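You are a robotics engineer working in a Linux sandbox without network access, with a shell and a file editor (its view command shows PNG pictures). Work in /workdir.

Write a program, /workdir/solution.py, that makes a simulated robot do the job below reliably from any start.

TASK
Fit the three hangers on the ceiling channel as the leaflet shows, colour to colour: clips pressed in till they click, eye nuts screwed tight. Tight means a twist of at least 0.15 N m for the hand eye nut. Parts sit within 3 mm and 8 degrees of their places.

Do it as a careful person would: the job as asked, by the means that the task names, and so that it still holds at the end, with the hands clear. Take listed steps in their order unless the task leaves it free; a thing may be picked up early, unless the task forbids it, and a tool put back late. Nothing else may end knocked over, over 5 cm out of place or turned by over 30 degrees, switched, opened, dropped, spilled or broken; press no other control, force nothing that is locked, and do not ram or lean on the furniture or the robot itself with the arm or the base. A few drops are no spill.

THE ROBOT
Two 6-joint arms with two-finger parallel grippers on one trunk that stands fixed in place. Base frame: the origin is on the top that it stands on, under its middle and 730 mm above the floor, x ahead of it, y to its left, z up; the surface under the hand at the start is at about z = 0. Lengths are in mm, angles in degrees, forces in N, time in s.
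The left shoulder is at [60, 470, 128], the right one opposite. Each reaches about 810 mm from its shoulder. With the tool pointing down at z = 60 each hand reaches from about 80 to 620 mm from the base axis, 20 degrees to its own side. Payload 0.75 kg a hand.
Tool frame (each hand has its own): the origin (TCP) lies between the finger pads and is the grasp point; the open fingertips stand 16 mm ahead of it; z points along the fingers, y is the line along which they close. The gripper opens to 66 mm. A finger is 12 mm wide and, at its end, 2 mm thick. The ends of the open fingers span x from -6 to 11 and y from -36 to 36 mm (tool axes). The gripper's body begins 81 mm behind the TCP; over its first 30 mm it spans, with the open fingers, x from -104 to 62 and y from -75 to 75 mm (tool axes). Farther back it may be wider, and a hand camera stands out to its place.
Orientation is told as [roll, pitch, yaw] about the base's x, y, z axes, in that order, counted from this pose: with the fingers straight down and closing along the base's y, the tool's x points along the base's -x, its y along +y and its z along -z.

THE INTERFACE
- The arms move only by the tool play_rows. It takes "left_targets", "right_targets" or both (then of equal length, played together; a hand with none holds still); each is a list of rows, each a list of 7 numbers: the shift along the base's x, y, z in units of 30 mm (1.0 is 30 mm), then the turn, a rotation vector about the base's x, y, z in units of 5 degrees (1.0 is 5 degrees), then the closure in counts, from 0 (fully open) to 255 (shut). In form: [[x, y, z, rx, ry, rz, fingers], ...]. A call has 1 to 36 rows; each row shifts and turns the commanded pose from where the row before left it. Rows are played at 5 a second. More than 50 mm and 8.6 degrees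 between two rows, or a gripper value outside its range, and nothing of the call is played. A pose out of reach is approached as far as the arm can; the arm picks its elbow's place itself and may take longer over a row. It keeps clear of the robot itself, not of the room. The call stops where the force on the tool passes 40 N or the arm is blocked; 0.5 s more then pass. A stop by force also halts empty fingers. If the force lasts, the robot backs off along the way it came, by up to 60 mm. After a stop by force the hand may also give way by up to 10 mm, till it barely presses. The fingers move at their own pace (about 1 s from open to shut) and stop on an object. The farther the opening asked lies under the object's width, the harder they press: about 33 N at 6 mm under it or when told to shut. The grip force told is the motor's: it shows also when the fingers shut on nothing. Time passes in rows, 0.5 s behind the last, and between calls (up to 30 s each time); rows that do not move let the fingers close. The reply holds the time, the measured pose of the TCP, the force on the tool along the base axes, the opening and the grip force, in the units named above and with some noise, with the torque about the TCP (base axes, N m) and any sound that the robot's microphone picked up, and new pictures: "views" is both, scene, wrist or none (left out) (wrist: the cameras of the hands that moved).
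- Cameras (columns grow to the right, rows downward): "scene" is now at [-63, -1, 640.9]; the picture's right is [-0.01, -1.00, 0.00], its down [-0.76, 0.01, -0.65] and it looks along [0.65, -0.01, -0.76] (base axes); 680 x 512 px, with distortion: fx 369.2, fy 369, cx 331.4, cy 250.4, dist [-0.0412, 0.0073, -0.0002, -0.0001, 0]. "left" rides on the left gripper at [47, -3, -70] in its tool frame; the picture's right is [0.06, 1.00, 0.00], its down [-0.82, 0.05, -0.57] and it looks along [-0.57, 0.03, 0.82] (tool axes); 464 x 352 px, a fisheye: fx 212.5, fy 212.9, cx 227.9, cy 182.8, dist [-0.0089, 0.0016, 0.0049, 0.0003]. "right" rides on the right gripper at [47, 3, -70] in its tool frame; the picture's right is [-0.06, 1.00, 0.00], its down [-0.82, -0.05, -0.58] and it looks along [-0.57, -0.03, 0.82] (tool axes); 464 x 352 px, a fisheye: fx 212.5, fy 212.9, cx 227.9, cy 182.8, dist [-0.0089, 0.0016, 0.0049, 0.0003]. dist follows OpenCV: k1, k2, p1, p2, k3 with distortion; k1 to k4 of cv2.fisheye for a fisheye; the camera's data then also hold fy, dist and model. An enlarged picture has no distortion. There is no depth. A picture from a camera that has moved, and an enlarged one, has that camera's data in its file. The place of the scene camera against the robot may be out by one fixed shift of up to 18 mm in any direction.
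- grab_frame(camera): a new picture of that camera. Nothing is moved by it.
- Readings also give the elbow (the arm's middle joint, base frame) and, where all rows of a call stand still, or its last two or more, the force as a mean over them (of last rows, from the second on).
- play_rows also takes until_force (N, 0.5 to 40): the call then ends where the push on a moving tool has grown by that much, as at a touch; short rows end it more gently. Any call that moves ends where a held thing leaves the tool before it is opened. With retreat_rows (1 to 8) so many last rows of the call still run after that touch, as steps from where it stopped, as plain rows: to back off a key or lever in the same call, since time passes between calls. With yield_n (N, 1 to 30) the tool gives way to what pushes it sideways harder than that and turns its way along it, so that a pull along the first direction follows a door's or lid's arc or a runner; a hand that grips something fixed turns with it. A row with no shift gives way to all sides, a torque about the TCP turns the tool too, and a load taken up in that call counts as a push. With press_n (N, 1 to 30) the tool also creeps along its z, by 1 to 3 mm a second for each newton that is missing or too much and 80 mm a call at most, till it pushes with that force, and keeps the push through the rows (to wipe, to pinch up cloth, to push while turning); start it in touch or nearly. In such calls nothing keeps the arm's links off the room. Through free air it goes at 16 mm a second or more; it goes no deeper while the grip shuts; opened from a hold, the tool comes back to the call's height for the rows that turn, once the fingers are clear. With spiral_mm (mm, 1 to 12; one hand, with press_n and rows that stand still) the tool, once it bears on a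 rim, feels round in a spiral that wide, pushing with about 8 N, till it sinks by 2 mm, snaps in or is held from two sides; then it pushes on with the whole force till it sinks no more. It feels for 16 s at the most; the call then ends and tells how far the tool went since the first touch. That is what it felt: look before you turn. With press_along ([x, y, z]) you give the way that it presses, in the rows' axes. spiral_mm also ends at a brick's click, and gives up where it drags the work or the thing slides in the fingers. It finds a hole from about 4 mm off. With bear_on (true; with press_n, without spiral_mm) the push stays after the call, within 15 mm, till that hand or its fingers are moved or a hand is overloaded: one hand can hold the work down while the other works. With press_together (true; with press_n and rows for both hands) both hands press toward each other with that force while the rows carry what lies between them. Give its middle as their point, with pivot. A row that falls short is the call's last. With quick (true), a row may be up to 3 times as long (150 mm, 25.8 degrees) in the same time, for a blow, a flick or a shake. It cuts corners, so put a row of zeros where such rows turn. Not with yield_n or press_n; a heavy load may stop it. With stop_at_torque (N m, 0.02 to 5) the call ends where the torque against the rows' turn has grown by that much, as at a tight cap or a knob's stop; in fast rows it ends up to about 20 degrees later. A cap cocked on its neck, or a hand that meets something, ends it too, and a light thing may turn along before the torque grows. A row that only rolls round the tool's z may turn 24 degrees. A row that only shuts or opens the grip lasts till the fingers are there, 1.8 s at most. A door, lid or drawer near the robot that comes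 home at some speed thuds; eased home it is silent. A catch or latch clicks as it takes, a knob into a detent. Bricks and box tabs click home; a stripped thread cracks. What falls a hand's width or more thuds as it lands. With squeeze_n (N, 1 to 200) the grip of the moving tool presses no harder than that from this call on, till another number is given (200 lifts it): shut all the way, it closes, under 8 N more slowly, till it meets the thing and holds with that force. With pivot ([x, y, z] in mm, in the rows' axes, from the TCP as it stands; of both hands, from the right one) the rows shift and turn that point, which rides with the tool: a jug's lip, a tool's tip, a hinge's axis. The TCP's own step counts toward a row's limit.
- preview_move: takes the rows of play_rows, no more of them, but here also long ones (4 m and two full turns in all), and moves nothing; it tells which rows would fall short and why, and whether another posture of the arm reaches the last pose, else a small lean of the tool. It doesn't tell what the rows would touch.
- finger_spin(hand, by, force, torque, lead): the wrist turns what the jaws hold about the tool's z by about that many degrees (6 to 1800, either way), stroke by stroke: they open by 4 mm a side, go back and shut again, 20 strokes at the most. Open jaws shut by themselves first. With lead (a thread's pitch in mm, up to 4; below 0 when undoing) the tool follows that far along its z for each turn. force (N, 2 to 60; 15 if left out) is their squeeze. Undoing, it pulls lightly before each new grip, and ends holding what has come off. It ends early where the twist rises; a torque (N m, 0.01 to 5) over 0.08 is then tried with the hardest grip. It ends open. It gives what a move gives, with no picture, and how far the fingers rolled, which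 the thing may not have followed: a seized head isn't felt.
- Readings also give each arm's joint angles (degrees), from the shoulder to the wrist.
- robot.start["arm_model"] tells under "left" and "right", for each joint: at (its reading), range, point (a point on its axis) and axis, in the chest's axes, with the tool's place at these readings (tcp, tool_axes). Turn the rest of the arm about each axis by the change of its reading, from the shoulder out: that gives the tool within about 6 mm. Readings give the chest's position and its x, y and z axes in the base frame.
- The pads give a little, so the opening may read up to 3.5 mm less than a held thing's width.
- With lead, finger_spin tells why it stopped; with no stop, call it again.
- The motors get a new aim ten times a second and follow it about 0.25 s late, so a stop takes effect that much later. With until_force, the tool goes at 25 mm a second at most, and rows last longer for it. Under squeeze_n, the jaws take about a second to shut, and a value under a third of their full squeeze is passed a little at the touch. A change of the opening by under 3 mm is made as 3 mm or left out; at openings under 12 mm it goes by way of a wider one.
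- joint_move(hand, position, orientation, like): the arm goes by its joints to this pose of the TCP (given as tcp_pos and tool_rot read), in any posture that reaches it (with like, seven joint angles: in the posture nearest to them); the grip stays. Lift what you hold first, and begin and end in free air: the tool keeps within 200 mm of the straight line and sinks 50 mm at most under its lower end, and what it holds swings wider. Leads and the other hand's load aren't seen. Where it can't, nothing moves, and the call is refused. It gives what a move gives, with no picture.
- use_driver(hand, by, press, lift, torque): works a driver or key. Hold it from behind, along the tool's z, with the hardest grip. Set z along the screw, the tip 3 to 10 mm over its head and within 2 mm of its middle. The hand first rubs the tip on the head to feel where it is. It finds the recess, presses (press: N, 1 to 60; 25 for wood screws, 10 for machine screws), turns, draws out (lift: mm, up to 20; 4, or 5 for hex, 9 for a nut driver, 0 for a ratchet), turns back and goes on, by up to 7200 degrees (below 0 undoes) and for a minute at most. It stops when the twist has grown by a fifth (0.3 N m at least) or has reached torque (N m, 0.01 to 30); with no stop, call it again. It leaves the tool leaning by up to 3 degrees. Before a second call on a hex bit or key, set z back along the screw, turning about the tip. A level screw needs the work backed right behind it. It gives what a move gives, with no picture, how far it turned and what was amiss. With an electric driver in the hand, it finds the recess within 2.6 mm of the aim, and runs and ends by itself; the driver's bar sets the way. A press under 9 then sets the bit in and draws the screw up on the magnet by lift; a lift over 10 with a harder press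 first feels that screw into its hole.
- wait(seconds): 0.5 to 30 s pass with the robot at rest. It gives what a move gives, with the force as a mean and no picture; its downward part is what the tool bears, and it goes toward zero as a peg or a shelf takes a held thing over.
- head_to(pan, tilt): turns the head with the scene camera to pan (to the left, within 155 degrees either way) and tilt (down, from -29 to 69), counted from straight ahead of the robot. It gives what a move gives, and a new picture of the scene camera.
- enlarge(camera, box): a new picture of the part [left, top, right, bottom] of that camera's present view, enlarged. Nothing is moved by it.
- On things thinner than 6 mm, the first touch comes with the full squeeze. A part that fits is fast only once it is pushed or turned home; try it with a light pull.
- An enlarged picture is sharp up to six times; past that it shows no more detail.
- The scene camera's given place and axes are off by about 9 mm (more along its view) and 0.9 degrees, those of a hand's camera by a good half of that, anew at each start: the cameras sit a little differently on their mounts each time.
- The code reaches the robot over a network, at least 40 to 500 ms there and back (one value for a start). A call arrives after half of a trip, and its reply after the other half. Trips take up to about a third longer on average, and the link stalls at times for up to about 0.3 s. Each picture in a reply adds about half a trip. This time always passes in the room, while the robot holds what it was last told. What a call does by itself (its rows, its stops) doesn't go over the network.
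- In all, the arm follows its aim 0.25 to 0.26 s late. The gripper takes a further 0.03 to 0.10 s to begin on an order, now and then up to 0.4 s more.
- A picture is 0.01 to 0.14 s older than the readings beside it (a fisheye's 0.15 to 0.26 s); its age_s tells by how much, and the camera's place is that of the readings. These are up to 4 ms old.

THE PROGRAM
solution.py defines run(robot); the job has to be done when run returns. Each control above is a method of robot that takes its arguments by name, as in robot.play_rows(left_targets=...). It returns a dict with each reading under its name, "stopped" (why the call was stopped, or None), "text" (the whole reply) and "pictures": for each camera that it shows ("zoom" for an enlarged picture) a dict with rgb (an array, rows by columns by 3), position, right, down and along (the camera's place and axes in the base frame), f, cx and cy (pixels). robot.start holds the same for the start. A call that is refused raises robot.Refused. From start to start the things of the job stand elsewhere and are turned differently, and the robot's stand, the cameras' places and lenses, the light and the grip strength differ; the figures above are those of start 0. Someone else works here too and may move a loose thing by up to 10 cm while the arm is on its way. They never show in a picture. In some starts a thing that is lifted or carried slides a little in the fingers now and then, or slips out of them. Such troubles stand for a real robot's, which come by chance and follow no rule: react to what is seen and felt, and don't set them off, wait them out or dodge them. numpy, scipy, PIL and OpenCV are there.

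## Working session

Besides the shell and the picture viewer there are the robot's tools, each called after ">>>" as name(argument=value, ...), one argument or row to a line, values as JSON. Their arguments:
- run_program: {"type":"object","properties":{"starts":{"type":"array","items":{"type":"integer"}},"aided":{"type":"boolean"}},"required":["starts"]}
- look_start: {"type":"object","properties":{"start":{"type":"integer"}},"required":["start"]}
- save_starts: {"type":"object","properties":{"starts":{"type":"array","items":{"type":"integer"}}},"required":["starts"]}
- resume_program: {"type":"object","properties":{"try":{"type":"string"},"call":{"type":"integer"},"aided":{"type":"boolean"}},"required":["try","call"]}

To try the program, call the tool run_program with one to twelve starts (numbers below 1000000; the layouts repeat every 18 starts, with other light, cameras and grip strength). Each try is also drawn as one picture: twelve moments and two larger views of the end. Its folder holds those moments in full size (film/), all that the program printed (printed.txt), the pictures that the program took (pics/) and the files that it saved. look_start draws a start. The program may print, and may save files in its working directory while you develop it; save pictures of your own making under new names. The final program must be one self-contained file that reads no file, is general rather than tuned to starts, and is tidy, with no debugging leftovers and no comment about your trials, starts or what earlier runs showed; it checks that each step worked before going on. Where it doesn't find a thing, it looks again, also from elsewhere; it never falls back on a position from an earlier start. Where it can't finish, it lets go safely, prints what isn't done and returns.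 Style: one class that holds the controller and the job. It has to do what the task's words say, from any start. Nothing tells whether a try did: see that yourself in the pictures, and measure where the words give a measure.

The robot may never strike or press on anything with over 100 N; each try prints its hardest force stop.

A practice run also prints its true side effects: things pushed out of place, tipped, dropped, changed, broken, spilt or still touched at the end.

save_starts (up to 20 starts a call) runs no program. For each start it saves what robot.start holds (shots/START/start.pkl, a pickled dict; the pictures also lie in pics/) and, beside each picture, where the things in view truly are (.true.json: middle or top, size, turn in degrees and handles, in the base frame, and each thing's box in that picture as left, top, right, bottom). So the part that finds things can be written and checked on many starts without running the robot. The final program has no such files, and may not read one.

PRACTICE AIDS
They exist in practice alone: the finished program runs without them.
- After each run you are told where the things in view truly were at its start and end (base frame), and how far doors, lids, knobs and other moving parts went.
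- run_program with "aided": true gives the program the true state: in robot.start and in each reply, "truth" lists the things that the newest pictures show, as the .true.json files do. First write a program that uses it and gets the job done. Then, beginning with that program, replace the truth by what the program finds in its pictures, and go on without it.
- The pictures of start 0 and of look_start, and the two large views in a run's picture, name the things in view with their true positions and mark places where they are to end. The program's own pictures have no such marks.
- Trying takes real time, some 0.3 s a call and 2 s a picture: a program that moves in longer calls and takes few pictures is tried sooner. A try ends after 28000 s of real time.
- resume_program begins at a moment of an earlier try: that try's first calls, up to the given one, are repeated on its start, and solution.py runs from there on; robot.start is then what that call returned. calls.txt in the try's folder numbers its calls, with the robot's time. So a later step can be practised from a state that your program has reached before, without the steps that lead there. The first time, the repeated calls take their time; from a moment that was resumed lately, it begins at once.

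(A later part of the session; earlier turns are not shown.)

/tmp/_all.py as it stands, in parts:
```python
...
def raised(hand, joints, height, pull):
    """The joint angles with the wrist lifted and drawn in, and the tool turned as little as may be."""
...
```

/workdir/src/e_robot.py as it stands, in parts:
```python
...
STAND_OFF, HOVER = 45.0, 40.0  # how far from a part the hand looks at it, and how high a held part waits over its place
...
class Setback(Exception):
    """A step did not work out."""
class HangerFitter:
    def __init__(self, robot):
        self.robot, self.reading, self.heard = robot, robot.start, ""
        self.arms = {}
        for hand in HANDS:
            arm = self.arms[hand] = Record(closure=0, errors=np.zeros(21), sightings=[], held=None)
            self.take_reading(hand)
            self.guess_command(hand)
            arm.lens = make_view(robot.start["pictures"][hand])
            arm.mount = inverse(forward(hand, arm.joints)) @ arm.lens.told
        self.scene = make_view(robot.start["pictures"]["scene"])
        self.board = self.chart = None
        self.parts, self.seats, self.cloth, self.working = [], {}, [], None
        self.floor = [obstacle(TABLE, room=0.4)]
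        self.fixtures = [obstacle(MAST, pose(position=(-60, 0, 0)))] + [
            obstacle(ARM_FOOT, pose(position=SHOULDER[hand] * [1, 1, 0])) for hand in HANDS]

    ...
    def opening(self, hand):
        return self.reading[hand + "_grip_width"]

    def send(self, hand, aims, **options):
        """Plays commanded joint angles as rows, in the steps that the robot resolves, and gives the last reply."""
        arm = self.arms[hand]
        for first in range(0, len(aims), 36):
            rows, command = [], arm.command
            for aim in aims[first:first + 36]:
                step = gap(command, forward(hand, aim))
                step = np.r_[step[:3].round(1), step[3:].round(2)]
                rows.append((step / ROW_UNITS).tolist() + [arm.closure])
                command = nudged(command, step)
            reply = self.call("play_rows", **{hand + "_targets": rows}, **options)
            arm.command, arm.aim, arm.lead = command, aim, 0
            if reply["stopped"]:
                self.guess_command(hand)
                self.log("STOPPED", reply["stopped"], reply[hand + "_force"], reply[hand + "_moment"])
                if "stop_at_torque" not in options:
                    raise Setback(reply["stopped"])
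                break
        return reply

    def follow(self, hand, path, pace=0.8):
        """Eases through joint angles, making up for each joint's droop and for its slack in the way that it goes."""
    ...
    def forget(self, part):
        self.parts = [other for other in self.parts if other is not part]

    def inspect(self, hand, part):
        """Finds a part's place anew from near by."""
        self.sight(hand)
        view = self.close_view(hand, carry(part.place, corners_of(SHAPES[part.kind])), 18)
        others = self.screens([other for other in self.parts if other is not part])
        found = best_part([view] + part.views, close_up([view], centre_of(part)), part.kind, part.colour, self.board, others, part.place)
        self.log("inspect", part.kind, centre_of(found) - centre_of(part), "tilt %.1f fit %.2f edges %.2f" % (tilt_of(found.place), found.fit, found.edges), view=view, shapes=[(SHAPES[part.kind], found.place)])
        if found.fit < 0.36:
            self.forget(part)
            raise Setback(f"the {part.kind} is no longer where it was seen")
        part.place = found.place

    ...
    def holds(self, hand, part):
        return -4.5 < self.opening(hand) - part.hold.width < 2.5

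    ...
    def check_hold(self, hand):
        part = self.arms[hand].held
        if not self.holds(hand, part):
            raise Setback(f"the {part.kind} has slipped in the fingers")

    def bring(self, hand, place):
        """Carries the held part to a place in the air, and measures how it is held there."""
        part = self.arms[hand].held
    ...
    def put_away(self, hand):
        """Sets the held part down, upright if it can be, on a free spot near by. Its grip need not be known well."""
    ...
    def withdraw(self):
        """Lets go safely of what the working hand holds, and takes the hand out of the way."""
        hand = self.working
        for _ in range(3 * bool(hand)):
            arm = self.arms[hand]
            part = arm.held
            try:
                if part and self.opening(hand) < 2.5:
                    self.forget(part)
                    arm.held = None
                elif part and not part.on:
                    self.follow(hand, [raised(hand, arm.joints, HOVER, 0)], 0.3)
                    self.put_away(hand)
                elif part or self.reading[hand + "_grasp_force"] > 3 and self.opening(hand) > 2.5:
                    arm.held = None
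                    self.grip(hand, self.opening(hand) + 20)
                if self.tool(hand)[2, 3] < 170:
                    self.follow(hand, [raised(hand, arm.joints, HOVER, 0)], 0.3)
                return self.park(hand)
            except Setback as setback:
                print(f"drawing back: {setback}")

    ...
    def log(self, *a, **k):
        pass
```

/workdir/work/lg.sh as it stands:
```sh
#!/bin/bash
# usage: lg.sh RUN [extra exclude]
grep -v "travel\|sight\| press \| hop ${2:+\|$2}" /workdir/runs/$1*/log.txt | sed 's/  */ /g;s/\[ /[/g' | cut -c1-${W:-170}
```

>>> run_program(
  starts=[1],
)

```text
start 1: the program ran to its end; ended at 1750 s after 680 calls; force stops 0; side effects: none; picture: runs/027_start1/film.png
truly, at the start (base frame, mm): rubber damper middle [457.0, -141.0, 28.0], turned 102.0 degrees; rubber damper middle [491.0, -205.0, 28.0], turned -17.0 degrees; rubber damper middle [465.0, 44.0, 28.0], turned -98.0 degrees; hanger clip middle [199.0, -86.0, 36.0], turned 15.0 degrees; hand eye nut middle [204.0, -363.0, 20.0], turned 66.0 degrees; hanger clip middle [418.0, 302.0, 36.0], turned -17.0 degrees; hand eye nut middle [451.0, -430.0, 22.0], turned 158.0 degrees; hanger clip middle [325.0, 156.0, 36.0], turned -132.0 degrees; hand eye nut middle [341.0, -469.0, 22.0], turned 102.0 degrees; orange work t-shirt middle [542.0, 449.0, 44.0], its own corners (two of the hem, then the upper outer ends) [[550.0, 355.0, 4.0], [523.0, 459.0, 2.0], [671.0, 368.0, 12.0], [483.0, 380.0, 1.0]], the middle of its top edge [574.0, 559.0, 4.0], 12% lying open
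truly, at the end (base frame, mm): rubber damper middle [454.0, -137.0, 28.0], turned 98.0 degrees; rubber damper middle [362.0, -163.0, 28.0], turned -18.0 degrees; rubber damper middle [468.0, 47.0, 28.0], turned -95.0 degrees; hanger clip middle [278.0, 17.0, 46.0], turned -91.0 degrees; hand eye nut middle [204.0, -363.0, 20.0], turned 66.0 degrees; hanger clip middle [278.0, -93.0, 46.0], turned 90.0 degrees; hand eye nut middle [452.0, -430.0, 22.0], turned 159.0 degrees; hanger clip middle [278.0, -203.0, 46.0], turned 90.0 degrees; hand eye nut middle [342.0, -469.0, 22.0], turned 102.0 degrees; orange work t-shirt middle [542.0, 449.0, 44.0], its own corners (two of the hem, then the upper outer ends) [[550.0, 355.0, 4.0], [523.0, 459.0, 2.0], [671.0, 368.0, 12.0], [483.0, 380.0, 1.0]], the middle of its top edge [574.0, 559.0, 4.0], 12% lying open
green clip: stopped in row 7 (right hand): the held thing left the tool; the commanded pose is now the measured one; looking again
blue clip: stopped in row 5 (left hand): the held thing left the tool; the commanded pose is now the measured one; looking again
blue clip: stopped in row 6 (right hand): the held thing left the tool; the commanded pose is now the measured one; looking again
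green damper: the fingers did not close on the damper as they should; looking again
blue damper: the fingers did not close on the damper as they should; looking again
red damper: the fingers did not close on the damper as they should; looking again
green damper: the fingers did not close on the damper as they should; looking again
blue damper: the fingers did not close on the damper as they should; looking again
red damper: the fingers did not close on the damper as they should; looking again
green damper: the fingers did not close on the damper as they should; looking again
blue damper: the fingers did not close on the damper as they should; looking again
red damper: the fingers did not close on the damper as they should; looking again
green damper: the fingers did not close on the damper as they should; looking again
blue damper: the fingers did not close on the damper as they should; looking again
red damper: the fingers did not close on the damper as they should; looking again
green damper: the fingers did not close on the damper as they should; looking again
blue damper: the fingers did not close on the damper as they should; looking again
red damper: the fingers did not close on the damper as they should; looking again
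green damper: the fingers did not close on the damper as they should; looking again
blue damper: the fingers did not close on the damper as they should; looking again
red damper: the fingers did not close on the damper as they should; looking again
stopping: not every damper could be fitted
not done: green damper, blue damper, red damper, green nut, blue nut, red nut
```

```bash
cd /workdir; work/lg.sh 027_start1 | head -150
```

```text
 17 9.9 scan damper green [472. -123.] 0 0.72; damper red [481. 63.] 0 0.69; damper blue [506. -187.] 0 0.62; clip blue [434. 321.] 81 0.62; clip green [214. -67.] 81 0.5
 17 9.9 plan clip green stage 1 right 1.9 3.4 [58. 13. 119. 55. 33. -91.] [88. 39. 83. -22. 98. -27.] [153. -109. -0.] 
 35 96.1 inspect clip [-0.12 -0.69 0.53] tilt 80.7 fit 0.66 edges 0.70 o001
 35 96.1 plan clip green stage 1 right 2.9 3.2 [58. 10. 124. 52. 32. -88.] [99. 14. 130. -72. 44. -53.] [153. -74. -0.] 
 40 108.4 closed 38.9 32.6 [0.6 -0.41 0.3 -0.03 0.22 -0.16] 
 44 118.3 grip clip [0.56 0.04 0.48 0.51 -0.24 -0.14] 0.89 o002
 48 126.6 set down [-1. -0.99 0.96 -0.17 0.01 0.09] 
 50 130.6 plan clip green stage 0 right 0.8 1.2 [78. 17. 109. -1. 55. -131.] [66. 42. 62. -1. 77. -113.] [293. 36. 16.] 
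 54 136.9 inspect clip [-0.7 0.19 0.02] tilt 0.1 fit 0.80 edges 0.91 o003
 54 136.9 plan clip green stage 0 right 1.6 0.5 [78. 17. 109. -1. 55. -131.] [66. 42. 62. -1. 77. -113.] [293. 36. 16.] 
 60 152.8 closed 38.9 32.6 [0.2 -0.64 0.23 0.06 -0.2 0.46] 
 62 157.6 STOPPED stopped in row 7 (right hand): the held thing left the tool; the commanded pose is now the measured one [-1.1, -2.3, 0.2] [0.02, -0.04, 0.05] 
 62 157.6 SETBACK clip green stopped in row 7 (right hand): the held thing left the tool; the commanded pose is now the measured one 
 72 171.9 scan damper green [472. -123.] 0 0.72; damper red [481. 63.] 0 0.70; clip green [139. -83.] 81 0.67; clip blue [434. 321.] 81 0.63; damper blue [506. -187.] 0 0
 72 171.9 plan clip blue stage 1 left 1.4 6.1 [-34. 23. 102. 31. 68. 58.] [-48. 44. 75. -64. 36. 88.] [405. -74. 15.] 
 91 252.1 inspect clip [-0.04 -0.94 -0.26] tilt 81.2 fit 0.60 edges 0.57 o004
 91 252.1 plan clip blue stage 1 left 2.4 5.5 [-34. 23. 101. 24. 71. 57.] [-48. 45. 73. -68. 37. 85.] [405. -74. 15.] 
 96 264.9 closed 38.9 33.2 [0.46 0.41 0.21 0.1 0.03 -0.13] 
 98 269.4 STOPPED stopped in row 5 (left hand): the held thing left the tool; the commanded pose is now the measured one [-1.2, 1.1, 0.0] [0.02, -0.02, 0.02] 
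 98 269.4 SETBACK clip blue stopped in row 5 (left hand): the held thing left the tool; the commanded pose is now the measured one 
 107 279.5 scan damper green [472. -123.] 0 0.72; damper red [481. 63.] 0 0.70; clip green [139. -83.] 81 0.67; clip blue [432. 319.] 81 0.66; damper blue [506. -187.] 0 
 107 279.5 plan clip red stage 1 left 4.0 5.5 [-49. 8. 125. 11. 19. 158.] [-48. 45. 73. -68. 37. 85.] [405. -74. 15.] 
 112 314.3 inspect clip [-0.11 -0.62 0.57] tilt 81.2 fit 0.57 edges 0.62 o005
 112 314.3 plan clip red stage 1 left 4.4 5.0 [-50. 8. 124. 10. 21. 157.] [-48. 45. 73. -68. 37. 85.] [405. -74. 15.] 
 117 327.0 closed 38.9 33.0 [0.25 -0.24 0.48 -0.07 -0.09 -0.46] 
 121 337.4 grip clip [-0.29 0.32 0.65 -0.1 0.99 -0.04] 0.84 o006
 125 345.6 set down [-1.06 1.15 -0.31 0.18 0.4 0.15] 
 127 349.8 plan clip red stage 0 right 0.9 1.0 [49. 35. 75. -0. 71. -41.] [51. 9. 118. -1. 54. 52.] [293. -185. 16.] 
 132 364.7 inspect clip [-0.53 0.26 3.16] tilt 0.3 fit 0.78 edges 0.89 o007
 132 364.7 plan clip red stage 0 right 1.5 0.7 [49. 35. 75. -1. 71. -41.] [51. 9. 118. -1. 54. -128.] [293. -185. 16.] 
 137 377.2 closed 38.9 32.5 [0.28 -0.29 -0.87 -0.23 0.18 0.12] 
 141 385.6 grip clip [0.47 0.32 3.19 -0.06 2.87 0.2 ] 0.88 o008
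 142 385.6 hanger 0 [0.1 0.49 0.12 0.01 -0.01 -0.07] 0.84 o009
 146 399.7 attempt [0. 0. 0.] [-0.85 -0.09 -15.08 0.18 -0.12 -0.11] [0.2, -0.4, 0.8] 
 148 402.4 height -6.6 
 149 404.2 down [0.23 0.16 3.16 -0.08 0.11 -0.32] 
 154 411.1 clicked 26 [0.21 -0.39 1.86 0.02 0. -0.23] 
 157 417.8 DONE clip red 
 157 417.8 plan clip green stage 1 right 2.2 3.5 [69. 6. 134. 64. 26. -97.] [103. 15. 128. -52. 62. -41.] [153. -144. -0.] 
 161 425.7 inspect clip [0.23 -0.25 0.8 ] tilt 80.4 fit 0.69 edges 0.76 o010
 161 425.7 plan clip green stage 1 right 5.1 3.5 [69. 6. 134. 61. 26. -94.] [102. 5. 145. -76. 44. -44.] [153. -144. -0.] 
 167 440.9 closed 38.9 33.1 [0.86 -0.03 -0.49 -0.28 -0.31 0.36] 
 171 450.8 grip clip [-0.77 0.3 -0.04 0.26 -0.7 -0.13] 0.90 o011
 174 457.9 set down [0.72 -1.09 1.53 -0.36 -0.16 0.19] 
 176 462.0 plan clip green stage 0 right 0.8 1.3 [75. 6. 125. -1. 50. -134.] [66. 42. 62. -1. 77. -113.] [293. 36. 16.] 
 180 468.6 inspect clip [-0.5 -0.83 -0.39] tilt 0.2 fit 0.78 edges 0.91 o012
 180 468.6 plan clip green stage 0 right 2.0 0.6 [75. 6. 125. -1. 50. -134.] [66. 42. 62. -1. 77. -113.] [293. 36. 16.] 
 187 487.0 closed 38.9 33.0 [-0.13 0.23 -0.23 0.02 0.04 -0.3 ] 
 191 493.4 grip clip [0.1 0.34 0.35 -0.11 0.26 0.06] 0.89 o013
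 192 493.4 hanger 0 [-1.97 -1.23 0.3 0.05 0.45 0.08] 0.79 o014
 195 504.4 attempt [0. 0. 0.] [0.17 1.51 -15.47 0.1 -0.06 -0.01] [0.8, 0.0, 0.2] 
 196 505.9 height -9.7 
 197 507.6 down [0.26 -0.65 2.48 0. 0.16 -0.31] 
 201 513.3 clicked 22 [0.75 -0.7 1.18 0.09 -0.04 -0.52] 
 204 519.1 DONE clip green 
 204 519.1 plan clip blue stage 1 left 0.9 5.1 [-38. 25. 101. 30. 75. 51.] [-54. 48. 63. -47. 39. 60.] [377. -109. 15.] 
 210 538.2 inspect clip [-0.34 -0.69 -0.08] tilt 81.0 fit 0.61 edges 0.61 o015
 210 538.2 plan clip blue stage 1 left 1.9 4.6 [-37. 25. 100. 30. 75. 52.] [-54. 48. 63. -47. 39. 60.] [377. -109. 15.] 
 215 551.4 closed 38.9 32.2 [-0.09 0.01 -0.2 0.3 0.05 0.06] 
 219 559.5 grip clip [-12.58 0.71 20.55 -0.62 2.41 0.29] 0.74 o016
 223 568.5 set down [-0.69 0.59 0.33 0.1 0.07 -0.12] 
 225 572.7 plan clip blue stage 0 right 0.8 1.1 [49. 27. 89. -1. 65. -40.] [60. 23. 95. -1. 62. 61.] [293. -75. 16.] 
 230 587.5 inspect clip [-1.49 -0.43 1.98] tilt 0.3 fit 0.78 edges 0.90 o017
 230 587.5 plan clip blue stage 0 right 1.5 0.4 [49. 26. 90. -1. 64. -39.] [60. 23. 95. -1. 62. -119.] [293. -75. 16.] 
 235 600.0 closed 38.9 32.5 [-0.62 -0.1 -0.69 -0.1 0.21 0.13] 
 236 602.0 STOPPED stopped in row 6 (right hand): the held thing left the tool; the commanded pose is now the measured one [0.7, 0.7, -0.4] [-0.01, -0.01, -0.03] 
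 236 602.0 SETBACK clip blue stopped in row 6 (right hand): the held thing left the tool; the commanded pose is now the measured one 
 242 613.0 set down [3.03 3.83 38.51 1.62 -1.36 0.22] 
 252 625.6 scan damper green [472. -123.] 0 0.73; damper red [481. 63.] 0 0.69; damper blue [506. -187.] 0 0.63; clip blue [381. -107.] 0 0.61; nut None [357. -451.] 95 0
 252 625.6 plan clip blue stage 0 right 0.8 1.1 [48. 27. 88. -1. 65. -40.] [60. 23. 95. -1. 62. 61.] [293. -75. 16.] 
 256 652.4 inspect clip [-1.71 0.07 1.92] tilt 0.2 fit 0.69 edges 0.71 o018
 256 652.4 plan clip blue stage 0 right 1.6 0.4 [48. 27. 88. -1. 65. -43.] [60. 23. 95. -1. 62. -119.] [293. -75. 16.] 
 262 667.2 closed 38.9 32.7 [0.27 -0.23 0.19 -0.24 -0.06 -0.37] 
 266 675.6 grip clip [0.7 0.39 0.77 -0.04 0.79 -0.11] 0.86 o019
 267 675.6 hanger 0 [-0.84 0.16 0.31 0. 0.52 -0.08] 0.81 o020
 270 686.5 attempt [0. 0. 0.] [-0.41 0.76 -14.88 0.08 0.28 0.23] [0.6, -0.5, 0.8] 
 271 687.9 height -5.2 
 272 689.6 down [-0.01 -0.84 2.86 -0.08 -0.19 -0.05] 
 278 698.0 clicked 29 [0.55 -0.86 0.96 -0.17 -0.3 0.45] 
 281 704.0 DONE clip blue 
 290 716.6 scan damper green [472. -123.] 0 0.73; damper red [481. 63.] 0 0.69; damper blue [506. -187.] 0 0.62; nut None [357. -451.] 95 0.56; nut None [468. -413.] 100 
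 290 716.6 plan damper green stage 0 right 0.8 2.4 [40. 38. 69. -1. 74. -19.] [66. 40. 60. -0. 81. -53.] [291. 35. 40.] 
 294 740.2 inspect damper [-0.96 0.52 1.59] tilt 0.3 fit 0.73 edges 0.68 o021
 294 740.2 plan damper green stage 0 right 1.5 1.6 [40. 37. 70. -1. 74. -19.] [66. 40. 60. -0. 81. -53.] [291. 35. 40.] 
 300 755.2 closed 35.0 0.0 [0.6 0.09 -0.4 -0.07 -0.32 -0.32] 
 302 759.1 SETBACK damper green the fingers did not close on the damper as they should 
 310 767.1 scan damper green [472. -121.] 0 0.69; damper red [481. 63.] 0 0.69; damper blue [506. -187.] 0 0.63; nut None [357. -451.] 95 0.57; nut None [468. -413.] 100 
 310 767.1 plan damper blue stage 1 right 1.7 3.0 [39. 31. 85. -23. 59. -99.] [47. 36. 76. -5. 88. -11.] [377. -144. 15.] 
 314 794.8 inspect damper [-0.25 0.56 0.9 ] tilt 0.8 fit 0.74 edges 0.68 o022
 314 794.8 plan damper blue stage 1 right 2.1 2.5 [39. 31. 85. -23. 59. -99.] [55. 22. 101. -24. 59. -82.] [377. -144. 15.] 
 319 807.1 closed 38.0 0.0 [0.48 0.88 0.1 0.52 0.32 0.42] 
 321 811.3 SETBACK damper blue the fingers did not close on the damper as they should 
 329 821.8 scan damper green [472. -121.] 0 0.70; damper red [481. 63.] 0 0.69; damper blue [506. -188.] 0 0.63; nut None [357. -451.] 95 0.57; nut None [468. -413.] 101 
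 329 821.8 plan damper red stage 1 left 1.5 4.6 [-43. 39. 69. -11. 54. 17.] [-58. 43. 63. -6. 56. 0.] [377. -39. 15.] 
 334 849.5 inspect damper [0.12 0.23 0.68] tilt 0.2 fit 0.68 edges 0.64 o023
 334 849.5 plan damper red stage 1 left 1.9 3.8 [-42. 39. 69. -12. 54. 19.] [-58. 43. 63. -6. 56. 0.] [377. -39. 15.] 
 340 865.0 closed 37.6 0.0 [1.26 -0.25 1.32 0.43 -0.63 -0.23] 
 342 869.1 SETBACK damper red the fingers did not close on the damper as they should 
 350 877.4 scan damper red [481. 63.] 0 0.71; damper green [472. -121.] 0 0.70; damper blue [506. -188.] 0 0.64; nut None [357. -451.] 95 0.57; nut None [468. -413.] 100 
 350 877.4 plan damper green stage 0 right 0.8 2.4 [40. 38. 69. -1. 74. -19.] [66. 40. 60. -0. 81. -53.] [291. 35. 40.] 
 355 905.9 inspect damper [-1.05 0.52 1.71] tilt 0.3 fit 0.72 edges 0.67 o024
 355 905.9 plan damper green stage 0 right 1.5 1.6 [40. 38. 69. -1. 74. -19.] [66. 40. 60. -0. 81. -53.] [291. 35. 40.] 
 360 918.4 closed 34.6 0.1 [-0.71 -0.56 -0.38 -0.04 0.37 0.05] 
 362 922.5 SETBACK damper green the fingers did not close on the damper as they should 
 370 930.9 scan damper red [481. 63.] 0 0.70; damper green [472. -121.] 0 0.68; damper blue [506. -188.] 0 0.64; nut None [357. -451.] 95 0.56; nut None [468. -413.] 100 
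 370 930.9 plan damper blue stage 1 right 1.7 3.0 [39. 31. 85. -23. 59. -99.] [47. 36. 76. -5. 88. -11.] [377. -144. 15.] 
 374 959.5 inspect damper [-0.24 0.42 1.13] tilt 0.4 fit 0.73 edges 0.65 o025
 374 959.5 plan damper blue stage 1 right 1.9 2.5 [39. 31. 85. -22. 59. -100.] [55. 22. 101. -24. 59. -82.] [377. -144. 15.] 
 379 972.0 closed 32.0 0.1 [0.15 0.11 -0.06 0.33 0.52 0.5 ] 
 383 977.8 grip damper [0.28 0.21 -0.16 0.17 -0.15 0.06] 0.97 o026
 387 986.4 set down [-0.03 -1.41 1.05 -0.3 -0.21 0.16] 
 389 990.5 plan damper blue stage 0 right 0.2 1.5 [46. 22. 96. -1. 63. -73.] [60. 21. 93. -0. 67. -89.] [292. -75. 39.] 
 393 995.6 inspect damper [-0.54 -0.04 0.87] tilt 0.3 fit 0.78 edges 0.79 o027
 393 995.6 plan damper blue stage 0 right 1.5 1.4 [45. 22. 97. -1. 62. -74.] [60. 21. 93. -0. 67. -59.] [292. -75. 39.] 
 398 1007.8 closed 35.0 0.1 [0.48 -0.21 -0.12 -0.07 -0.07 -0.04] 
 400 1011.8 SETBACK damper blue the fingers did not close on the damper as they should 
 408 1021.3 scan damper blue [376. -145.] 0 0.74; damper red [481. 63.] 0 0.70; damper green [472. -120.] 0 0.68; nut None [357. -451.] 95 0.57; nut None [468. -413.] 100
 408 1021.3 plan damper red stage 1 left 1.5 4.6 [-42. 39. 69. -11. 54. 18.] [-58. 43. 63. -6. 56. 0.] [377. -39. 15.] 
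 413 1049.7 inspect damper [0.19 0.19 0.6 ] tilt 0.3 fit 0.70 edges 0.66 o028
 413 1049.7 plan damper red stage 1 left 1.8 3.9 [-42. 39. 69. -12. 55. 18.] [-58. 43. 63. -6. 56. 0.] [377. -39. 15.] 
 418 1061.9 closed 35.0 0.0 [0.65 -0.65 1.1 0.14 -0.31 0.74] 
 420 1066.2 SETBACK damper red the fingers did not close on the damper as they should 
 428 1074.4 scan damper blue [376. -145.] 1 0.74; damper green [472. -120.] 0 0.70; damper red [481. 63.] 0 0.70; nut None [468. -413.] 101 0.57; nut None [357. -451.] 95
 428 1074.4 plan damper green stage 0 right 0.8 2.4 [40. 38. 69. -1. 74. -19.] [66. 40. 60. -0. 81. -53.] [291. 35. 40.] 
 433 1100.5 inspect damper [-1.4 0.44 1.73] tilt 0.4 fit 0.73 edges 0.68 o029
 433 1100.5 plan damper green stage 0 right 1.5 1.6 [40. 37. 69. -1. 74. -19.] [66. 40. 60. -0. 81. -53.] [291. 35. 40.] 
 439 1115.4 closed 37.6 0.0 [0.13 0.59 0.94 0.06 -0.19 -0.41] 
 441 1119.3 SETBACK damper green the fingers did not close on the damper as they should 
 449 1127.7 scan damper blue [376. -145.] 1 0.74; damper red [481. 63.] 0 0.71; damper green [471. -120.] 0 0.69; nut None [357. -451.] 95 0.57; nut None [468. -413.] 101
 449 1127.7 plan damper blue stage 0 right 0.7 1.9 [46. 21. 97. -1. 61. -14.] [60. 21. 93. -0. 67. 1.] [292. -75. 39.] 
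 453 1151.3 inspect damper [-0.67 0.15 1.56] tilt 0.6 fit 0.69 edges 0.61 o030
 453 1151.3 plan damper blue stage 0 right 1.4 1.3 [46. 21. 97. -1. 62. -15.] [60. 21. 93. -0. 67. 1.] [292. -75. 39.] 
 458 1163.2 closed 37.6 0.1 [-0.78 0.28 0.1 0.07 0.25 0.2 ] 
 460 1167.1 SETBACK damper blue the fingers did not close on the damper as they should 
 468 1175.0 scan damper blue [376. -145.] 1 0.74; damper red [481. 63.] 0 0.71; damper green [471. -120.] 0 0.69; nut None [357. -451.] 95 0.57; nut None [468. -413.] 100
 468 1175.0 plan damper red stage 1 left 1.5 4.6 [-42. 39. 69. -12. 54. 19.] [-58. 43. 63. -6. 56. 0.] [377. -39. 15.] 
 473 1201.4 inspect damper [0.04 0.03 0.78] tilt 0.3 fit 0.70 edges 0.65 o031
 473 1201.4 plan damper red stage 1 left 4.2 3.9 [-44. 39. 69. -6. 53. 2.] [-58. 43. 63. -6. 56. 0.] [377. -39. 15.] 
 480 1220.9 closed 34.6 0.0 [-0.11 -0.26 0.13 0.24 -0. 0.1 ] 
 482 1225.0 SETBACK damper red the fingers did not close on the damper as they should 
 490 1233.4 scan damper blue [376. -145.] 0 0.74; damper green [471. -120.] 0 0.70; damper red [482. 63.] 0 0.69; nut None [357. -451.] 95 0.56; nut None [468. -413.] 101
 490 1233.4 plan damper green stage 0 right 0.8 2.4 [40. 38. 69. -1. 73. -19.] [66. 40. 60. -0. 81. -53.] [291. 35. 40.] 
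 495 1260.0 inspect damper [-1.3 0.31 1.59] tilt 0.4 fit 0.74 edges 0.69 o032
 495 1260.0 plan damper green stage 0 right 1.6 1.6 [40. 37. 70. -1. 73. -20.] [66. 40. 60. -0. 81. -53.] [291. 35. 40.] 
 501 1274.9 closed 37.3 0.1 [0.59 0.03 0.77 0.02 -0.2 -0.14] 
 503 1279.3 SETBACK damper green the fingers did not close on the damper as they should 
 511 1287.5 scan damper blue [376. -145.] 1 0.74; damper green [470. -120.] 0 0.73; damper red [482. 63.] 0 0.70; nut None [357. -451.] 95 0.57; nut None [468. -413.] 100
 511 1287.5 plan damper blue stage 0 right 0.7 1.9 [46. 21. 98. -1. 61. -29.] [60. 21. 93. -0. 67. -19.] [292. -75. 39.] 
 515 1311.9 inspect damper [-0.54 0.33 1.61] tilt 0.5 fit 0.69 edges 0.60 o033
 515 1311.9 plan damper blue stage 0 right 1.4 1.3 [46. 21. 97. -1. 62. -29.] [60. 21. 93. -0. 67. -19.] [292. -75. 39.] 
```

```bash
cd /workdir; awk '$1>=232 && $1<=256' runs/027_start1/log.txt | sed 's/  */ /g' | cut -c1-220; sed -n '230,252p' runs/027_start1/calls.txt | cut -c1-250; ls runs/027_start1 | head -20;  awk '$1>=60 && $1<=72' runs/027_start1/log.txt | sed 's/  */ /g' | cut -c1-220;
```

```text
 234 598.0 hop [-0.31 0.3 -0.97 0.2 0.09 0.13] [0.8, -0.2, 0.2] 
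 235 600.0 closed 38.9 32.5 [-0.62 -0.1 -0.69 -0.1 0.21 0.13] 
 236 602.0 STOPPED stopped in row 6 (right hand): the held thing left the tool; the commanded pose is now the measured one [0.7, 0.7, -0.4] [-0.01, -0.01, -0.03] 
 236 602.0 SETBACK clip blue stopped in row 6 (right hand): the held thing left the tool; the commanded pose is now the measured one 
 238 605.7 travel right 1 12.0 [18 18] [ 48.53 23.95 85.71 -0.78 71.09 -40.47] 
 241 611.6 press 5 [ 378.75 -106.55 77.86] [-2.8, -3.4, 4.3] 
 242 613.0 press 0 [ 379.45 -105.76 77.98] [-2.6, -0.6, 1.0] 
 242 613.0 set down [ 3.03 3.83 38.51 1.62 -1.36 0.22] 
 245 619.6 travel right 1 12.0 [18 18] [-23.68 -26.27 105.83 -0.77 101.12 -22.68] 
 252 625.6 scan damper green [ 472. -123.] 0 0.73; damper red [481. 63.] 0 0.69; damper blue [ 506. -187.] 0 0.63; clip blue [ 381. -107.] 0 0.61; nut None [ 357. -451.] 95 0.57; nut None [ 468. -413.] 100 0.56; nut None
 252 625.6 plan clip blue stage 0 right 0.8 1.1 [ 48. 27. 88. -1. 65. -40.] [60. 23. 95. -1. 62. 61.] [293. -75. 16.] 
 253 646.1 travel right 2 2.2 [18 18] [ 48.24 24.26 84.29 -0.73 71.95 -40.45] 
 255 652.4 sight right [ 0.63 0.03 -0.84 -0.05 0.2 -0.01] [ 0.6 0.03 -0.72 -0.03 0.18 -0.01] 
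 256 652.4 inspect clip [-1.71 0.07 1.92] tilt 0.2 fit 0.69 edges 0.71 o018
 256 652.4 plan clip blue stage 0 right 1.6 0.4 [ 48. 27. 88. -1. 65. -43.] [ 60. 23. 95. -1. 62. -119.] [293. -75. 16.] 
230 589.2 s enlarge
231 591.2 s play_rows
232 592.9 s play_rows
233 595.0 s play_rows
234 598.0 s play_rows
235 600.0 s play_rows
236 602.0 s play_rows
237 604.3 s play_rows
238 605.7 s joint_move
239 608.1 s play_rows
240 610.2 s play_rows
241 611.6 s play_rows
242 613.0 s play_rows
243 615.0 s play_rows
244 617.3 s play_rows
245 619.6 s play_rows
246 625.6 s play_rows
247 626.0 s enlarge
248 626.7 s enlarge
249 627.5 s enlarge
250 628.2 s enlarge
251 628.9 s enlarge
252 629.5 s enlarge
calls.txt
film
film.png
log.txt
o001.jpg
o001.pkl
o002.jpg
o002.pkl
o003.jpg
o003.pkl
o004.jpg
o004.pkl
o005.jpg
o005.pkl
o006.jpg
o006.pkl
o007.jpg
o007.pkl
o008.jpg
o008.pkl
 60 152.8 closed 38.9 32.6 [ 0.2 -0.64 0.23 0.06 -0.2 0.46] 
 61 155.2 travel right 1 2.9 [18 18] [ 68.7 37.56 62.87 -0.78 80.47 -110.3 ] 
 62 157.6 STOPPED stopped in row 7 (right hand): the held thing left the tool; the commanded pose is now the measured one [-1.1, -2.3, 0.2] [0.02, -0.04, 0.05] 
 62 157.6 SETBACK clip green stopped in row 7 (right hand): the held thing left the tool; the commanded pose is now the measured one 
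 64 161.1 travel right 1 12.0 [18 18] [-23.74 -26.33 105.82 -0.77 101.17 -22.73] 
 72 171.9 scan damper green [ 472. -123.] 0 0.72; damper red [481. 63.] 0 0.70; clip green [139. -83.] 81 0.67; clip blue [434. 321.] 81 0.63; damper blue [ 506. -187.] 0 0.62; clip red [340. 175.] 82 0.58; nut None [ 35
 72 171.9 plan clip blue stage 1 left 1.4 6.1 [-34. 23. 102. 31. 68. 58.] [-48. 44. 75. -64. 36. 88.] [405. -74. 15.] 
 72 171.9 travel right 1 12.0 [18 18] [-23.74 -26.33 105.82 -0.77 101.17 -22.73] 
```

```bash
cd /workdir; python3 - <<'E'
import re
p='src/e_robot.py'; s=open(p).read()
s=s.replace('''                self.log("STOPPED", reply["stopped"], reply[hand + "_force"], reply[hand + "_moment"])
''','''                self.log("STOPPED", reply["stopped"], reply[hand + "_force"], reply[hand + "_moment"])
                if arm.held and "left the tool" in reply["stopped"]:
                    self.lose(hand)
''')
s=s.replace('''        arm = self.arms[hand]
        arm.closure = int(round(255 * (1 - np.clip(opening / FULL_OPENING, 0, 1))))
        self.send(hand, [arm.aim - arm.lead] * 2, **options)
''','''        arm = self.arms[hand]
        if np.any(arm.lead):
            self.send(hand, [arm.aim - arm.lead])
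        arm.closure = int(round(255 * (1 - np.clip(opening / FULL_OPENING, 0, 1))))
        for _ in range(4):
            reply = self.send(hand, [arm.aim] * 2, **options)
            if opening or reply[hand + "_grasp_force"] > 4:
                break
''')
s=s.replace('''    def inspect(self, hand, part):''','''    def lose(self, hand):
        arm = self.arms[hand]
        part, arm.held = arm.held, None
        self.forget(part)
        raise Setback(f"the {part.kind} has slipped out of the fingers")

    def inspect(self, hand, part):''')
s=s.replace('''        part = self.arms[hand].held
        if not self.holds(hand, part):
            raise Setback(f"the {part.kind} has slipped in the fingers")
''','''        part = self.arms[hand].held
        if self.opening(hand) < 2.5:
            self.lose(hand)
        if not self.holds(hand, part):
            raise Setback(f"the {part.kind} has slipped in the fingers")
''')
s=s.replace('''                if part and self.opening(hand) < 2.5:
                    self.forget(part)
                    arm.held = None
                elif part and not part.on:
                    self.follow(hand, [raised(hand, arm.joints, HOVER, 0)], 0.3)
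                    self.put_away(hand)
''','''                if part and not part.on:
                    self.follow(hand, [raised(hand, arm.joints, HOVER, 0)], 0.3)
                    if self.opening(hand) < 2.5:
                        self.lose(hand)
                    self.put_away(hand)
''')
open(p,'w').write(s)
E
```

```text
(no output)
```

>>> run_program(
  starts=[1,2],
)

```text
start 1: the program ran to its end; ended at 2880 s after 1214 calls; force stops 0; side effects: none; picture: runs/028_start1/film.png
truly, at the start (base frame, mm): rubber damper middle [457.0, -141.0, 28.0], turned 102.0 degrees; rubber damper middle [491.0, -205.0, 28.0], turned -17.0 degrees; rubber damper middle [465.0, 44.0, 28.0], turned -98.0 degrees; hanger clip middle [199.0, -86.0, 36.0], turned 15.0 degrees; hand eye nut middle [204.0, -363.0, 20.0], turned 66.0 degrees; hanger clip middle [418.0, 302.0, 36.0], turned -17.0 degrees; hand eye nut middle [451.0, -430.0, 22.0], turned 158.0 degrees; hanger clip middle [325.0, 156.0, 36.0], turned -132.0 degrees; hand eye nut middle [341.0, -469.0, 22.0], turned 102.0 degrees; orange work t-shirt middle [542.0, 449.0, 44.0], its own corners (two of the hem, then the upper outer ends) [[550.0, 355.0, 4.0], [523.0, 459.0, 2.0], [671.0, 368.0, 12.0], [483.0, 380.0, 1.0]], the middle of its top edge [574.0, 559.0, 4.0], 12% lying open
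truly, at the end (base frame, mm): rubber damper middle [278.0, 23.0, 62.0], turned -167.0 degrees; rubber damper middle [278.0, -87.0, 58.0], turned 9.0 degrees; rubber damper middle [278.0, -197.0, 54.0], turned -100.0 degrees; hanger clip middle [278.0, 24.0, 56.0], turned 90.0 degrees; hand eye nut middle [354.0, -203.0, 55.0], turned 0.0 degrees; hanger clip middle [278.0, -86.0, 52.0], turned 90.0 degrees; hand eye nut middle [452.0, -430.0, 22.0], turned 159.0 degrees; hanger clip middle [278.0, -196.0, 48.0], turned -89.0 degrees; hand eye nut middle [341.0, -469.0, 22.0], turned 102.0 degrees; orange work t-shirt middle [542.0, 449.0, 44.0], its own corners (two of the hem, then the upper outer ends) [[550.0, 355.0, 4.0], [523.0, 459.0, 2.0], [671.0, 368.0, 12.0], [483.0, 380.0, 1.0]], the middle of its top edge [574.0, 559.0, 4.0], 12% lying open
red clip: the clip has slipped out of the fingers; looking again
green nut: the nut does not show between the fingers as it should; looking again
blue nut: the blue hanger does not look as it should; looking again
red nut: the red hanger does not look as it should; looking again
green nut: the green hanger does not look as it should; looking again
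blue nut: the blue hanger does not look as it should; looking again
red nut: the red hanger does not look as it should; looking again
green nut: the green hanger does not look as it should; looking again
blue nut: the blue hanger does not look as it should; looking again
red nut: the red hanger does not look as it should; looking again
green nut: the green hanger does not look as it should; looking again
blue nut: the blue hanger does not look as it should; looking again
red nut: the red hanger does not look as it should; looking again
green nut: the green hanger does not look as it should; looking again
blue nut: the blue hanger does not look as it should; looking again
red nut: the red hanger does not look as it should; looking again
drawing back: the nut has slipped out of the fingers
green nut: the nut does not show between the fingers as it should; looking again
blue nut: the blue hanger does not look as it should; looking again
red nut: the red hanger does not look as it should; looking again
stopping: not every nut could be fitted
not done: green nut, blue nut, red nut

start 2: the program ran to its end; ended at 1579 s after 782 calls; force stops 0; side effects: none; picture: runs/028_start2/film.png
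truly, at the start (base frame, mm): rubber damper middle [407.0, -266.0, 28.0], turned 152.0 degrees; rubber damper middle [377.0, 94.0, 28.0], turned -40.0 degrees; rubber damper middle [435.0, 99.0, 28.0], turned -80.0 degrees; hanger clip middle [115.0, 184.0, 29.0], turned 73.0 degrees; hand eye nut middle [220.0, -364.0, 22.0], turned -147.0 degrees; hanger clip middle [437.0, 284.0, 36.0], turned 103.0 degrees; hand eye nut middle [383.0, -358.0, 22.0], turned -75.0 degrees; hanger clip middle [444.0, 157.0, 36.0], turned 28.0 degrees; hand eye nut middle [474.0, -321.0, 22.0], turned -165.0 degrees; orange work t-shirt middle [542.0, 449.0, 44.0], its own corners (two of the hem, then the upper outer ends) [[550.0, 355.0, 4.0], [523.0, 459.0, 2.0], [671.0, 368.0, 12.0], [483.0, 380.0, 1.0]], the middle of its top edge [574.0, 559.0, 4.0], 12% lying open; ceiling channel middle [278.0, -93.0, 24.0], turned -90.0 degrees; hanger kit board middle [348.0, -93.0, 14.0], turned -90.0 degrees
truly, at the end (base frame, mm): rubber damper middle [278.0, 16.0, 52.0], turned -129.0 degrees; rubber damper middle [278.0, -94.0, 52.0], turned -53.0 degrees; rubber damper middle [278.0, -204.0, 52.0], turned -83.0 degrees; hanger clip middle [278.0, 17.0, 46.0], turned 90.0 degrees; hand eye nut middle [278.0, -93.0, 105.0], turned -22.0 degrees; hanger clip middle [278.0, -93.0, 46.0], turned 90.0 degrees; hand eye nut middle [278.0, -203.0, 105.0], turned 159.0 degrees; hanger clip middle [278.0, -203.0, 46.0], turned 89.0 degrees; hand eye nut middle [278.0, 17.0, 105.0], turned 7.0 degrees; orange work t-shirt middle [542.0, 449.0, 44.0], its own corners (two of the hem, then the upper outer ends) [[550.0, 355.0, 4.0], [523.0, 459.0, 2.0], [671.0, 368.0, 12.0], [483.0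, 380.0, 1.0]], the middle of its top edge [574.0, 559.0, 4.0], 12% lying open
green nut: the nut sits askew in the fingers; looking again
all three hangers are fitted and their nuts are tight
```

```bash
cd /workdir; ls -la --time-style=full-iso runs/028_start1 runs/028_start2 | grep -E "log.txt|o001.jpg|film.png|calls|printed"; work/lg.sh 028_start1 "plan\|inspect" | awk '$1<640' | cut -c1-150
```

```text
-rw-r--r--  1 agent agent   27173 1970-01-01 00:00:00.000000000 +0000 calls.txt
-rw-r--r--  1 agent agent 1508995 1970-01-01 00:00:00.000000000 +0000 film.png
-rw-r--r--  1 agent agent   63842 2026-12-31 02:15:09.977261948 +0000 log.txt
-rw-r--r--  1 agent agent   51083 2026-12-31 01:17:04.319657040 +0000 o001.jpg
-rw-r--r--  1 agent agent    1443 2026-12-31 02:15:19.835808901 +0000 printed.txt
-rw-r--r--  1 agent agent   17227 1970-01-01 00:00:00.000000000 +0000 calls.txt
-rw-r--r--  1 agent agent 1455862 1970-01-01 00:00:00.000000000 +0000 film.png
-rw-r--r--  1 agent agent   41964 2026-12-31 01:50:39.361208198 +0000 log.txt
-rw-r--r--  1 agent agent   54754 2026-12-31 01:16:54.043095513 +0000 o001.jpg
-rw-r--r--  1 agent agent     114 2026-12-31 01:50:43.860660836 +0000 printed.txt
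 17 9.9 scan damper green [472. -123.] 0 0.73; damper red [481. 63.] 0 0.70; clip blue [434. 321.] 81 0.63; damper blue [506. -187.] 0 0.62; clip gree
 44 114.5 closed 38.9 33.4 [-0.05 0.54 0.24 0.43 -0.01 0.64] 
 48 124.3 grip clip [1.23 -0.17 0.42 0.89 -0.45 0.03] 0.89 o002
 52 132.8 set down [-0.03 -1.42 0.93 -0.17 -0.18 0.17] 
 68 165.4 closed 38.9 32.8 [0.44 0.11 0.99 0.01 -0.2 -0.1 ] 
 72 171.6 grip clip [0.32 0.31 0.34 -0.04 0.44 -0.05] 0.89 o004
 73 171.6 hanger 0 [-0.94 -0.61 0.21 0.01 0.51 0.01] 0.72 o005
 76 182.7 attempt [0. 0. 0.] [-0.06 0.46 -15.17 0.12 0.08 0.52] [0.1, 0.3, 1.4] 
 77 184.1 height -8.7 
 78 185.9 down [0.21 -0.25 3.18 0.09 0. -0.15] 
 82 191.7 clicked 22 [0.19 -0.63 1.78 0.09 0.09 0.25] 
 85 197.3 DONE clip green 
 113 282.8 closed 38.9 32.7 [0.58 -0.72 -0.92 0.03 0. -0.34] 
 117 291.1 grip clip [-0.42 0.53 1.13 -0.07 0.38 0.12] 0.84 o007
 121 299.4 set down [-0.71 2.56 -0.85 0.44 0.24 0.03] 
 137 337.1 closed 38.9 32.6 [-0.27 0.1 -0.4 0.07 0.17 -0.66] 
 141 345.4 grip clip [0.88 0.41 1.05 -0.32 0.47 -0.29] 0.88 o009
 142 345.4 hanger 0 [-0.58 0.43 0.31 0. 0.5 -0.04] 0.77 o010
 145 356.4 attempt [0. 0. 0.] [0.16 0.59 -13.02 0.03 0.06 0.3 ] [-0.3, 0.2, 0.9] 
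 146 357.7 height -7.3 
 147 359.5 down [-0.04 -0.15 3.12 0.08 0.12 -0.02] 
 152 366.4 clicked 26 [0.23 -0.39 1.62 0.18 0.01 0.07] 
 155 371.7 DONE clip blue 
 170 413.0 closed 38.9 33.2 [-0.37 0.34 0.5 -0.1 0.12 -0.05] 
 174 422.9 grip clip [0.39 0.61 0.27 -0.34 -0.05 0.73] 0.88 o012
 178 431.5 set down [-0.58 1.85 1.19 0.34 0.33 0.15] 
 193 468.9 closed 38.9 33.1 [-0.44 -0.7 -0.08 -0.29 0.14 -0.01] 
 195 475.5 STOPPED stopped in row 15 (right hand): the held thing left the tool; the commanded pose is now the measured one [1.1, 2.3, -0.5] [-0.06, 0
 195 475.5 SETBACK clip red the clip has slipped out of the fingers 
 204 483.8 scan damper green [472. -123.] 0 0.72; damper red [481. 63.] 0 0.70; damper blue [506. -187.] 0 0.63; clip red [232. -146.] 81 0.55; nut No
 218 536.4 closed 38.9 33.3 [0.04 0.46 0.27 0.48 -0.44 -0.35] 
 222 545.1 grip clip [1.15 0.06 0.03 0.14 1.17 0.28] 0.94 o015
 226 553.3 set down [-1.69 -1.9 1.02 -0.35 0.6 -0.22] 
 241 583.6 closed 38.9 32.5 [-0.36 -0.47 0.15 -0.1 0.14 0.22] 
 245 589.6 grip clip [-0.36 0.37 0.75 -0.08 0. -0.14] 0.91 o017
 246 589.6 hanger 0 [-0.35 0.76 0.16 -0.03 0.51 -0.05] 0.77 o018
 251 606.6 attempt [0. 0. 0.] [0.18 0.41 -14.12 0.03 -0.18 0.2 ] [0.9, 0.9, 0.9] 
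 252 607.9 height -5.1 
 253 609.8 down [0.02 -0.58 2.87 -0.34 -0.04 0.38] 
 258 616.8 clicked 26 [0.35 -0.45 1.57 -0.04 -0.26 0.77] 
 261 622.3 DONE clip red 
 270 635.0 scan damper green [472. -123.] 0 0.73; damper red [481. 63.] 0 0.69; damper blue [506. -187.] 0 0.62; nut None [357. -451.] 95 0.57; nut No
 283 680.1 closed 28.4 6.9 [-0.04 0.43 0.29 0.16 -0.06 0.05] 
 287 689.0 grip damper [0.21 0.43 -0.35 -0.18 -0.11 -0. ] 0.74 o020
 288 689.0 hanger 1 [-0.98 -0.35 0.53 -0.01 -0.22 0.12] 0.93 o021
 294 709.6 attempt [0. 0. 0.] [0.1 0.65 -33.44 0.07 -0.25 0.2 ] [-1.1, 0.6, 0.0] 
 295 711.0 height -7.2 
 296 712.8 down [0.26 -0.38 20.22 -0.18 -0.15 0.17] [1.2, 1.9, -0.3] 
 297 714.5 down [-0.27 -0.34 15.42 0. -0.03 0.06] [0.2, -0.7, 0.6] 
 298 716.3 down [0.16 -0.09 9.82 0. -0.04 0.05] [0.5, 0.9, 0.9] 
 299 718.1 down [0.62 0.51 3.23 0.09 -0.09 -0.16] [0.5, 0.4, 1.2] 
 305 726.2 hanger 2 [-1.22 -0.11 0.73 -0.08 -0.19 0.35] 0.82 o022
 305 726.2 DONE damper green 
 317 749.8 closed 29.0 7.6 [0.11 0.3 0.56 0.26 0.22 0.37] 
 321 754.9 grip damper [0.88 0.2 -0.19 0.26 -0.11 0.1 ] 0.99 o024
 325 763.0 set down [-1.07 -1.12 1.93 -0.21 -0.04 0.14] 
 339 789.1 closed 28.4 6.7 [0. 0.04 -0.78 0.08 -0.07 -0.01] 
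 343 795.8 grip damper [0.36 0.35 0.14 0.13 0.01 0. ] 0.75 o026
 344 795.8 hanger 1 [-1.29 -0.69 0.4 0.01 -0.17 -0.41] 0.88 o027
 349 813.2 attempt [0. 0. 0.] [0.05 -0.07 -33.54 -0.03 -0.1 -0.31] [-0.3, 0.9, 1.4] 
 351 816.1 height -7.1 
 352 817.9 down [0.4 -0.44 23.63 0.07 -0.04 0.09] [0.7, -0.6, 9.1] 
 361 830.4 hanger 2 [-0.96 -0.59 1.07 -0.27 -0.14 0.37] 0.75 o028
 361 830.4 DONE damper blue 
 376 870.3 closed 28.1 6.8 [0.26 0.22 1.29 -0.06 0.09 0.3 ] 
 380 876.1 grip damper [0.34 0.46 0.47 0.06 -0.28 -0.02] 0.85 o030
 384 884.5 set down [-0.03 0.82 0.51 0.24 0.06 -0.39] 
 400 924.3 closed 27.7 8.0 [-0.08 0.58 0.87 0.14 0. -0.38] 
 404 930.1 grip damper [-0.2 0.48 1.21 -0.1 0.15 -0. ] 0.76 o032
 405 930.1 hanger 1 [-0.66 0. 1.2 -0.04 -0.34 0.79] 0.92 o033
 408 940.9 attempt [0. 0. 0.] [-0.36 -0.33 -33.42 -0.17 -0.23 -0.05] [0.3, 0.2, 0.2] 
 410 943.6 height -7.7 
 411 945.4 down [-0.77 0.49 22.68 -0.06 0.06 -0.07] [-0.9, -1.2, 9.4] 
 422 960.3 hanger 2 [-0.91 -0.17 0.63 0.14 -0.28 0.81] 0.86 o034
 422 960.3 DONE damper red 
 430 969.1 scan nut None [357. -451.] 95 0.56; nut None [468. -413.] 100 0.56; nut None [218. -344.] 93 0.55; 
 446 1020.1 closed 4.3 33.4 [-0.72 1.64 -1.2 -0.45 0.09 0.28] 
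 451 1032.7 grip nut [0.53 -0.1 2.08 0.12 -3.89 -0.21] 0.73 o036
 455 1041.1 set down [-1.28 -0.22 1.55 0.16 0.25 0.21] 
 469 1071.7 closed 5.0 32.6 [-1. 0.41 -0.12 0.18 0.2 -0.02] 
 474 1085.3 grip nut [0.63 0.69 -0.26 -0.44 0.74 0.19] 0.70 o038
 475 1085.3 hanger 2 [-0.75 -1.5 -0. -0.18 -0.28 -0.31] 0.88 o039
 480 1103.3 attempt [0. 0. 0.] [-0.37 -0.47 -9.85 -0.35 0.18 -0.29] [-0.7, -0.6, 1.6] 
 481 1104.7 height -5.3 
 489 1121.1 no thread 
 494 1133.9 attempt [0. 0. 0.] [-3.08 -1.09 -15.18 -0.91 0.46 0.12] [1.5, 1.9, 10.9] 
 497 1138.2 height 5.5 
 499 1142.5 attempt [-0.69 -0.73 0.01] [-1.06 -1.39 -15.57 -1.05 0.45 0.02] [2.2, 0.4, 9.0] 
 500 1143.8 height 6.0 
 502 1148.1 attempt [0.73 -0.69 -0.01] [-2.41 -1.21 -14.9 -1.27 0.67 0.23] [2.2, 2.2, 10.2] 
 504 1151.0 height 5.4 
 506 1155.5 attempt [0.69 0.73 -0.01] [1.02 1.4 -15.47 -0.84 0.1 0.02] [0.1, -1.0, 7.4] 
 508 1158.2 height 5.7 
 510 1162.7 attempt [-0.73 0.69 0.01] [-2.47 0.82 -14.98 -1.05 -0.11 0.32] [0.0, -2.9, 5.4] 
 512 1165.6 height 5.0 
 517 1171.3 grip nut [1.23 -0.37 -0.13 0.33 1.17 -0.04] 0.28 o040
 517 1171.3 SETBACK nut green the nut does not show between the fingers as it should 
 525 1189.0 set down [-4.98 -3.94 2.9 -1.55 1.21 0. ] 
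 536 1207.3 scan nut None [374. -5.] 0 0.67; nut None [357. -451.] 95 0.57; nut None [467. -413.] 100 0.55; 
 548 1247.3 closed 5.3 32.5 [0.7 1.41 0.57 -0. -0.16 -0.01] 
 553 1261.2 grip nut [0.16 -0.13 -1.1 0.18 0.14 -0. ] 0.68 o042
 554 1261.2 hanger 2 [-0.26 0.55 0.07 -0. -0.06 -0.29] 0.26 o043
 554 1261.2 SETBACK nut blue the blue hanger does not look as it should 
 563 1281.5 set down [-4.9 -5.22 5.5 -1.4 1.39 0.19] 
 574 1298.5 scan nut None [357. -451.] 95 0.57; nut None [467. -413.] 100 0.56; nut None [376. -114.] 0 0.52; 
 588 1344.0 closed 5.3 33.4 [-0.73 -0.15 0.72 -0.03 -0.06 -0.04] 
 593 1359.1 grip nut [-1.87 0.52 -0.5 -0.44 -0.44 -0.06] 0.73 o045
 594 1359.1 hanger 2 [-0.28 0.91 0.58 0.07 0.01 -1.1 ] 0.26 o046
 594 1359.1 SETBACK nut red the red hanger does not look as it should 
 603 1379.8 set down [-7.46 -7.22 2.25 -1.64 2.05 -0.13] 
 614 1396.7 scan nut None [357. -451.] 95 0.56; nut None [467. -413.] 100 0.56; nut None [369. -186.] 0 0.50; 
 626 1437.4 closed 5.3 33.1 [-1.01 -0.23 0.14 -0.12 0.2 -0.05] 
 631 1452.8 grip nut [0.03 -0.09 -0.71 0.29 1.1 -0.02] 0.70 o048
 632 1452.8 hanger 2 [0.03 0.83 0.35 0.04 0.01 0.2 ] 0.25 o049
 632 1452.8 SETBACK nut green the green hanger does not look as it should 
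```

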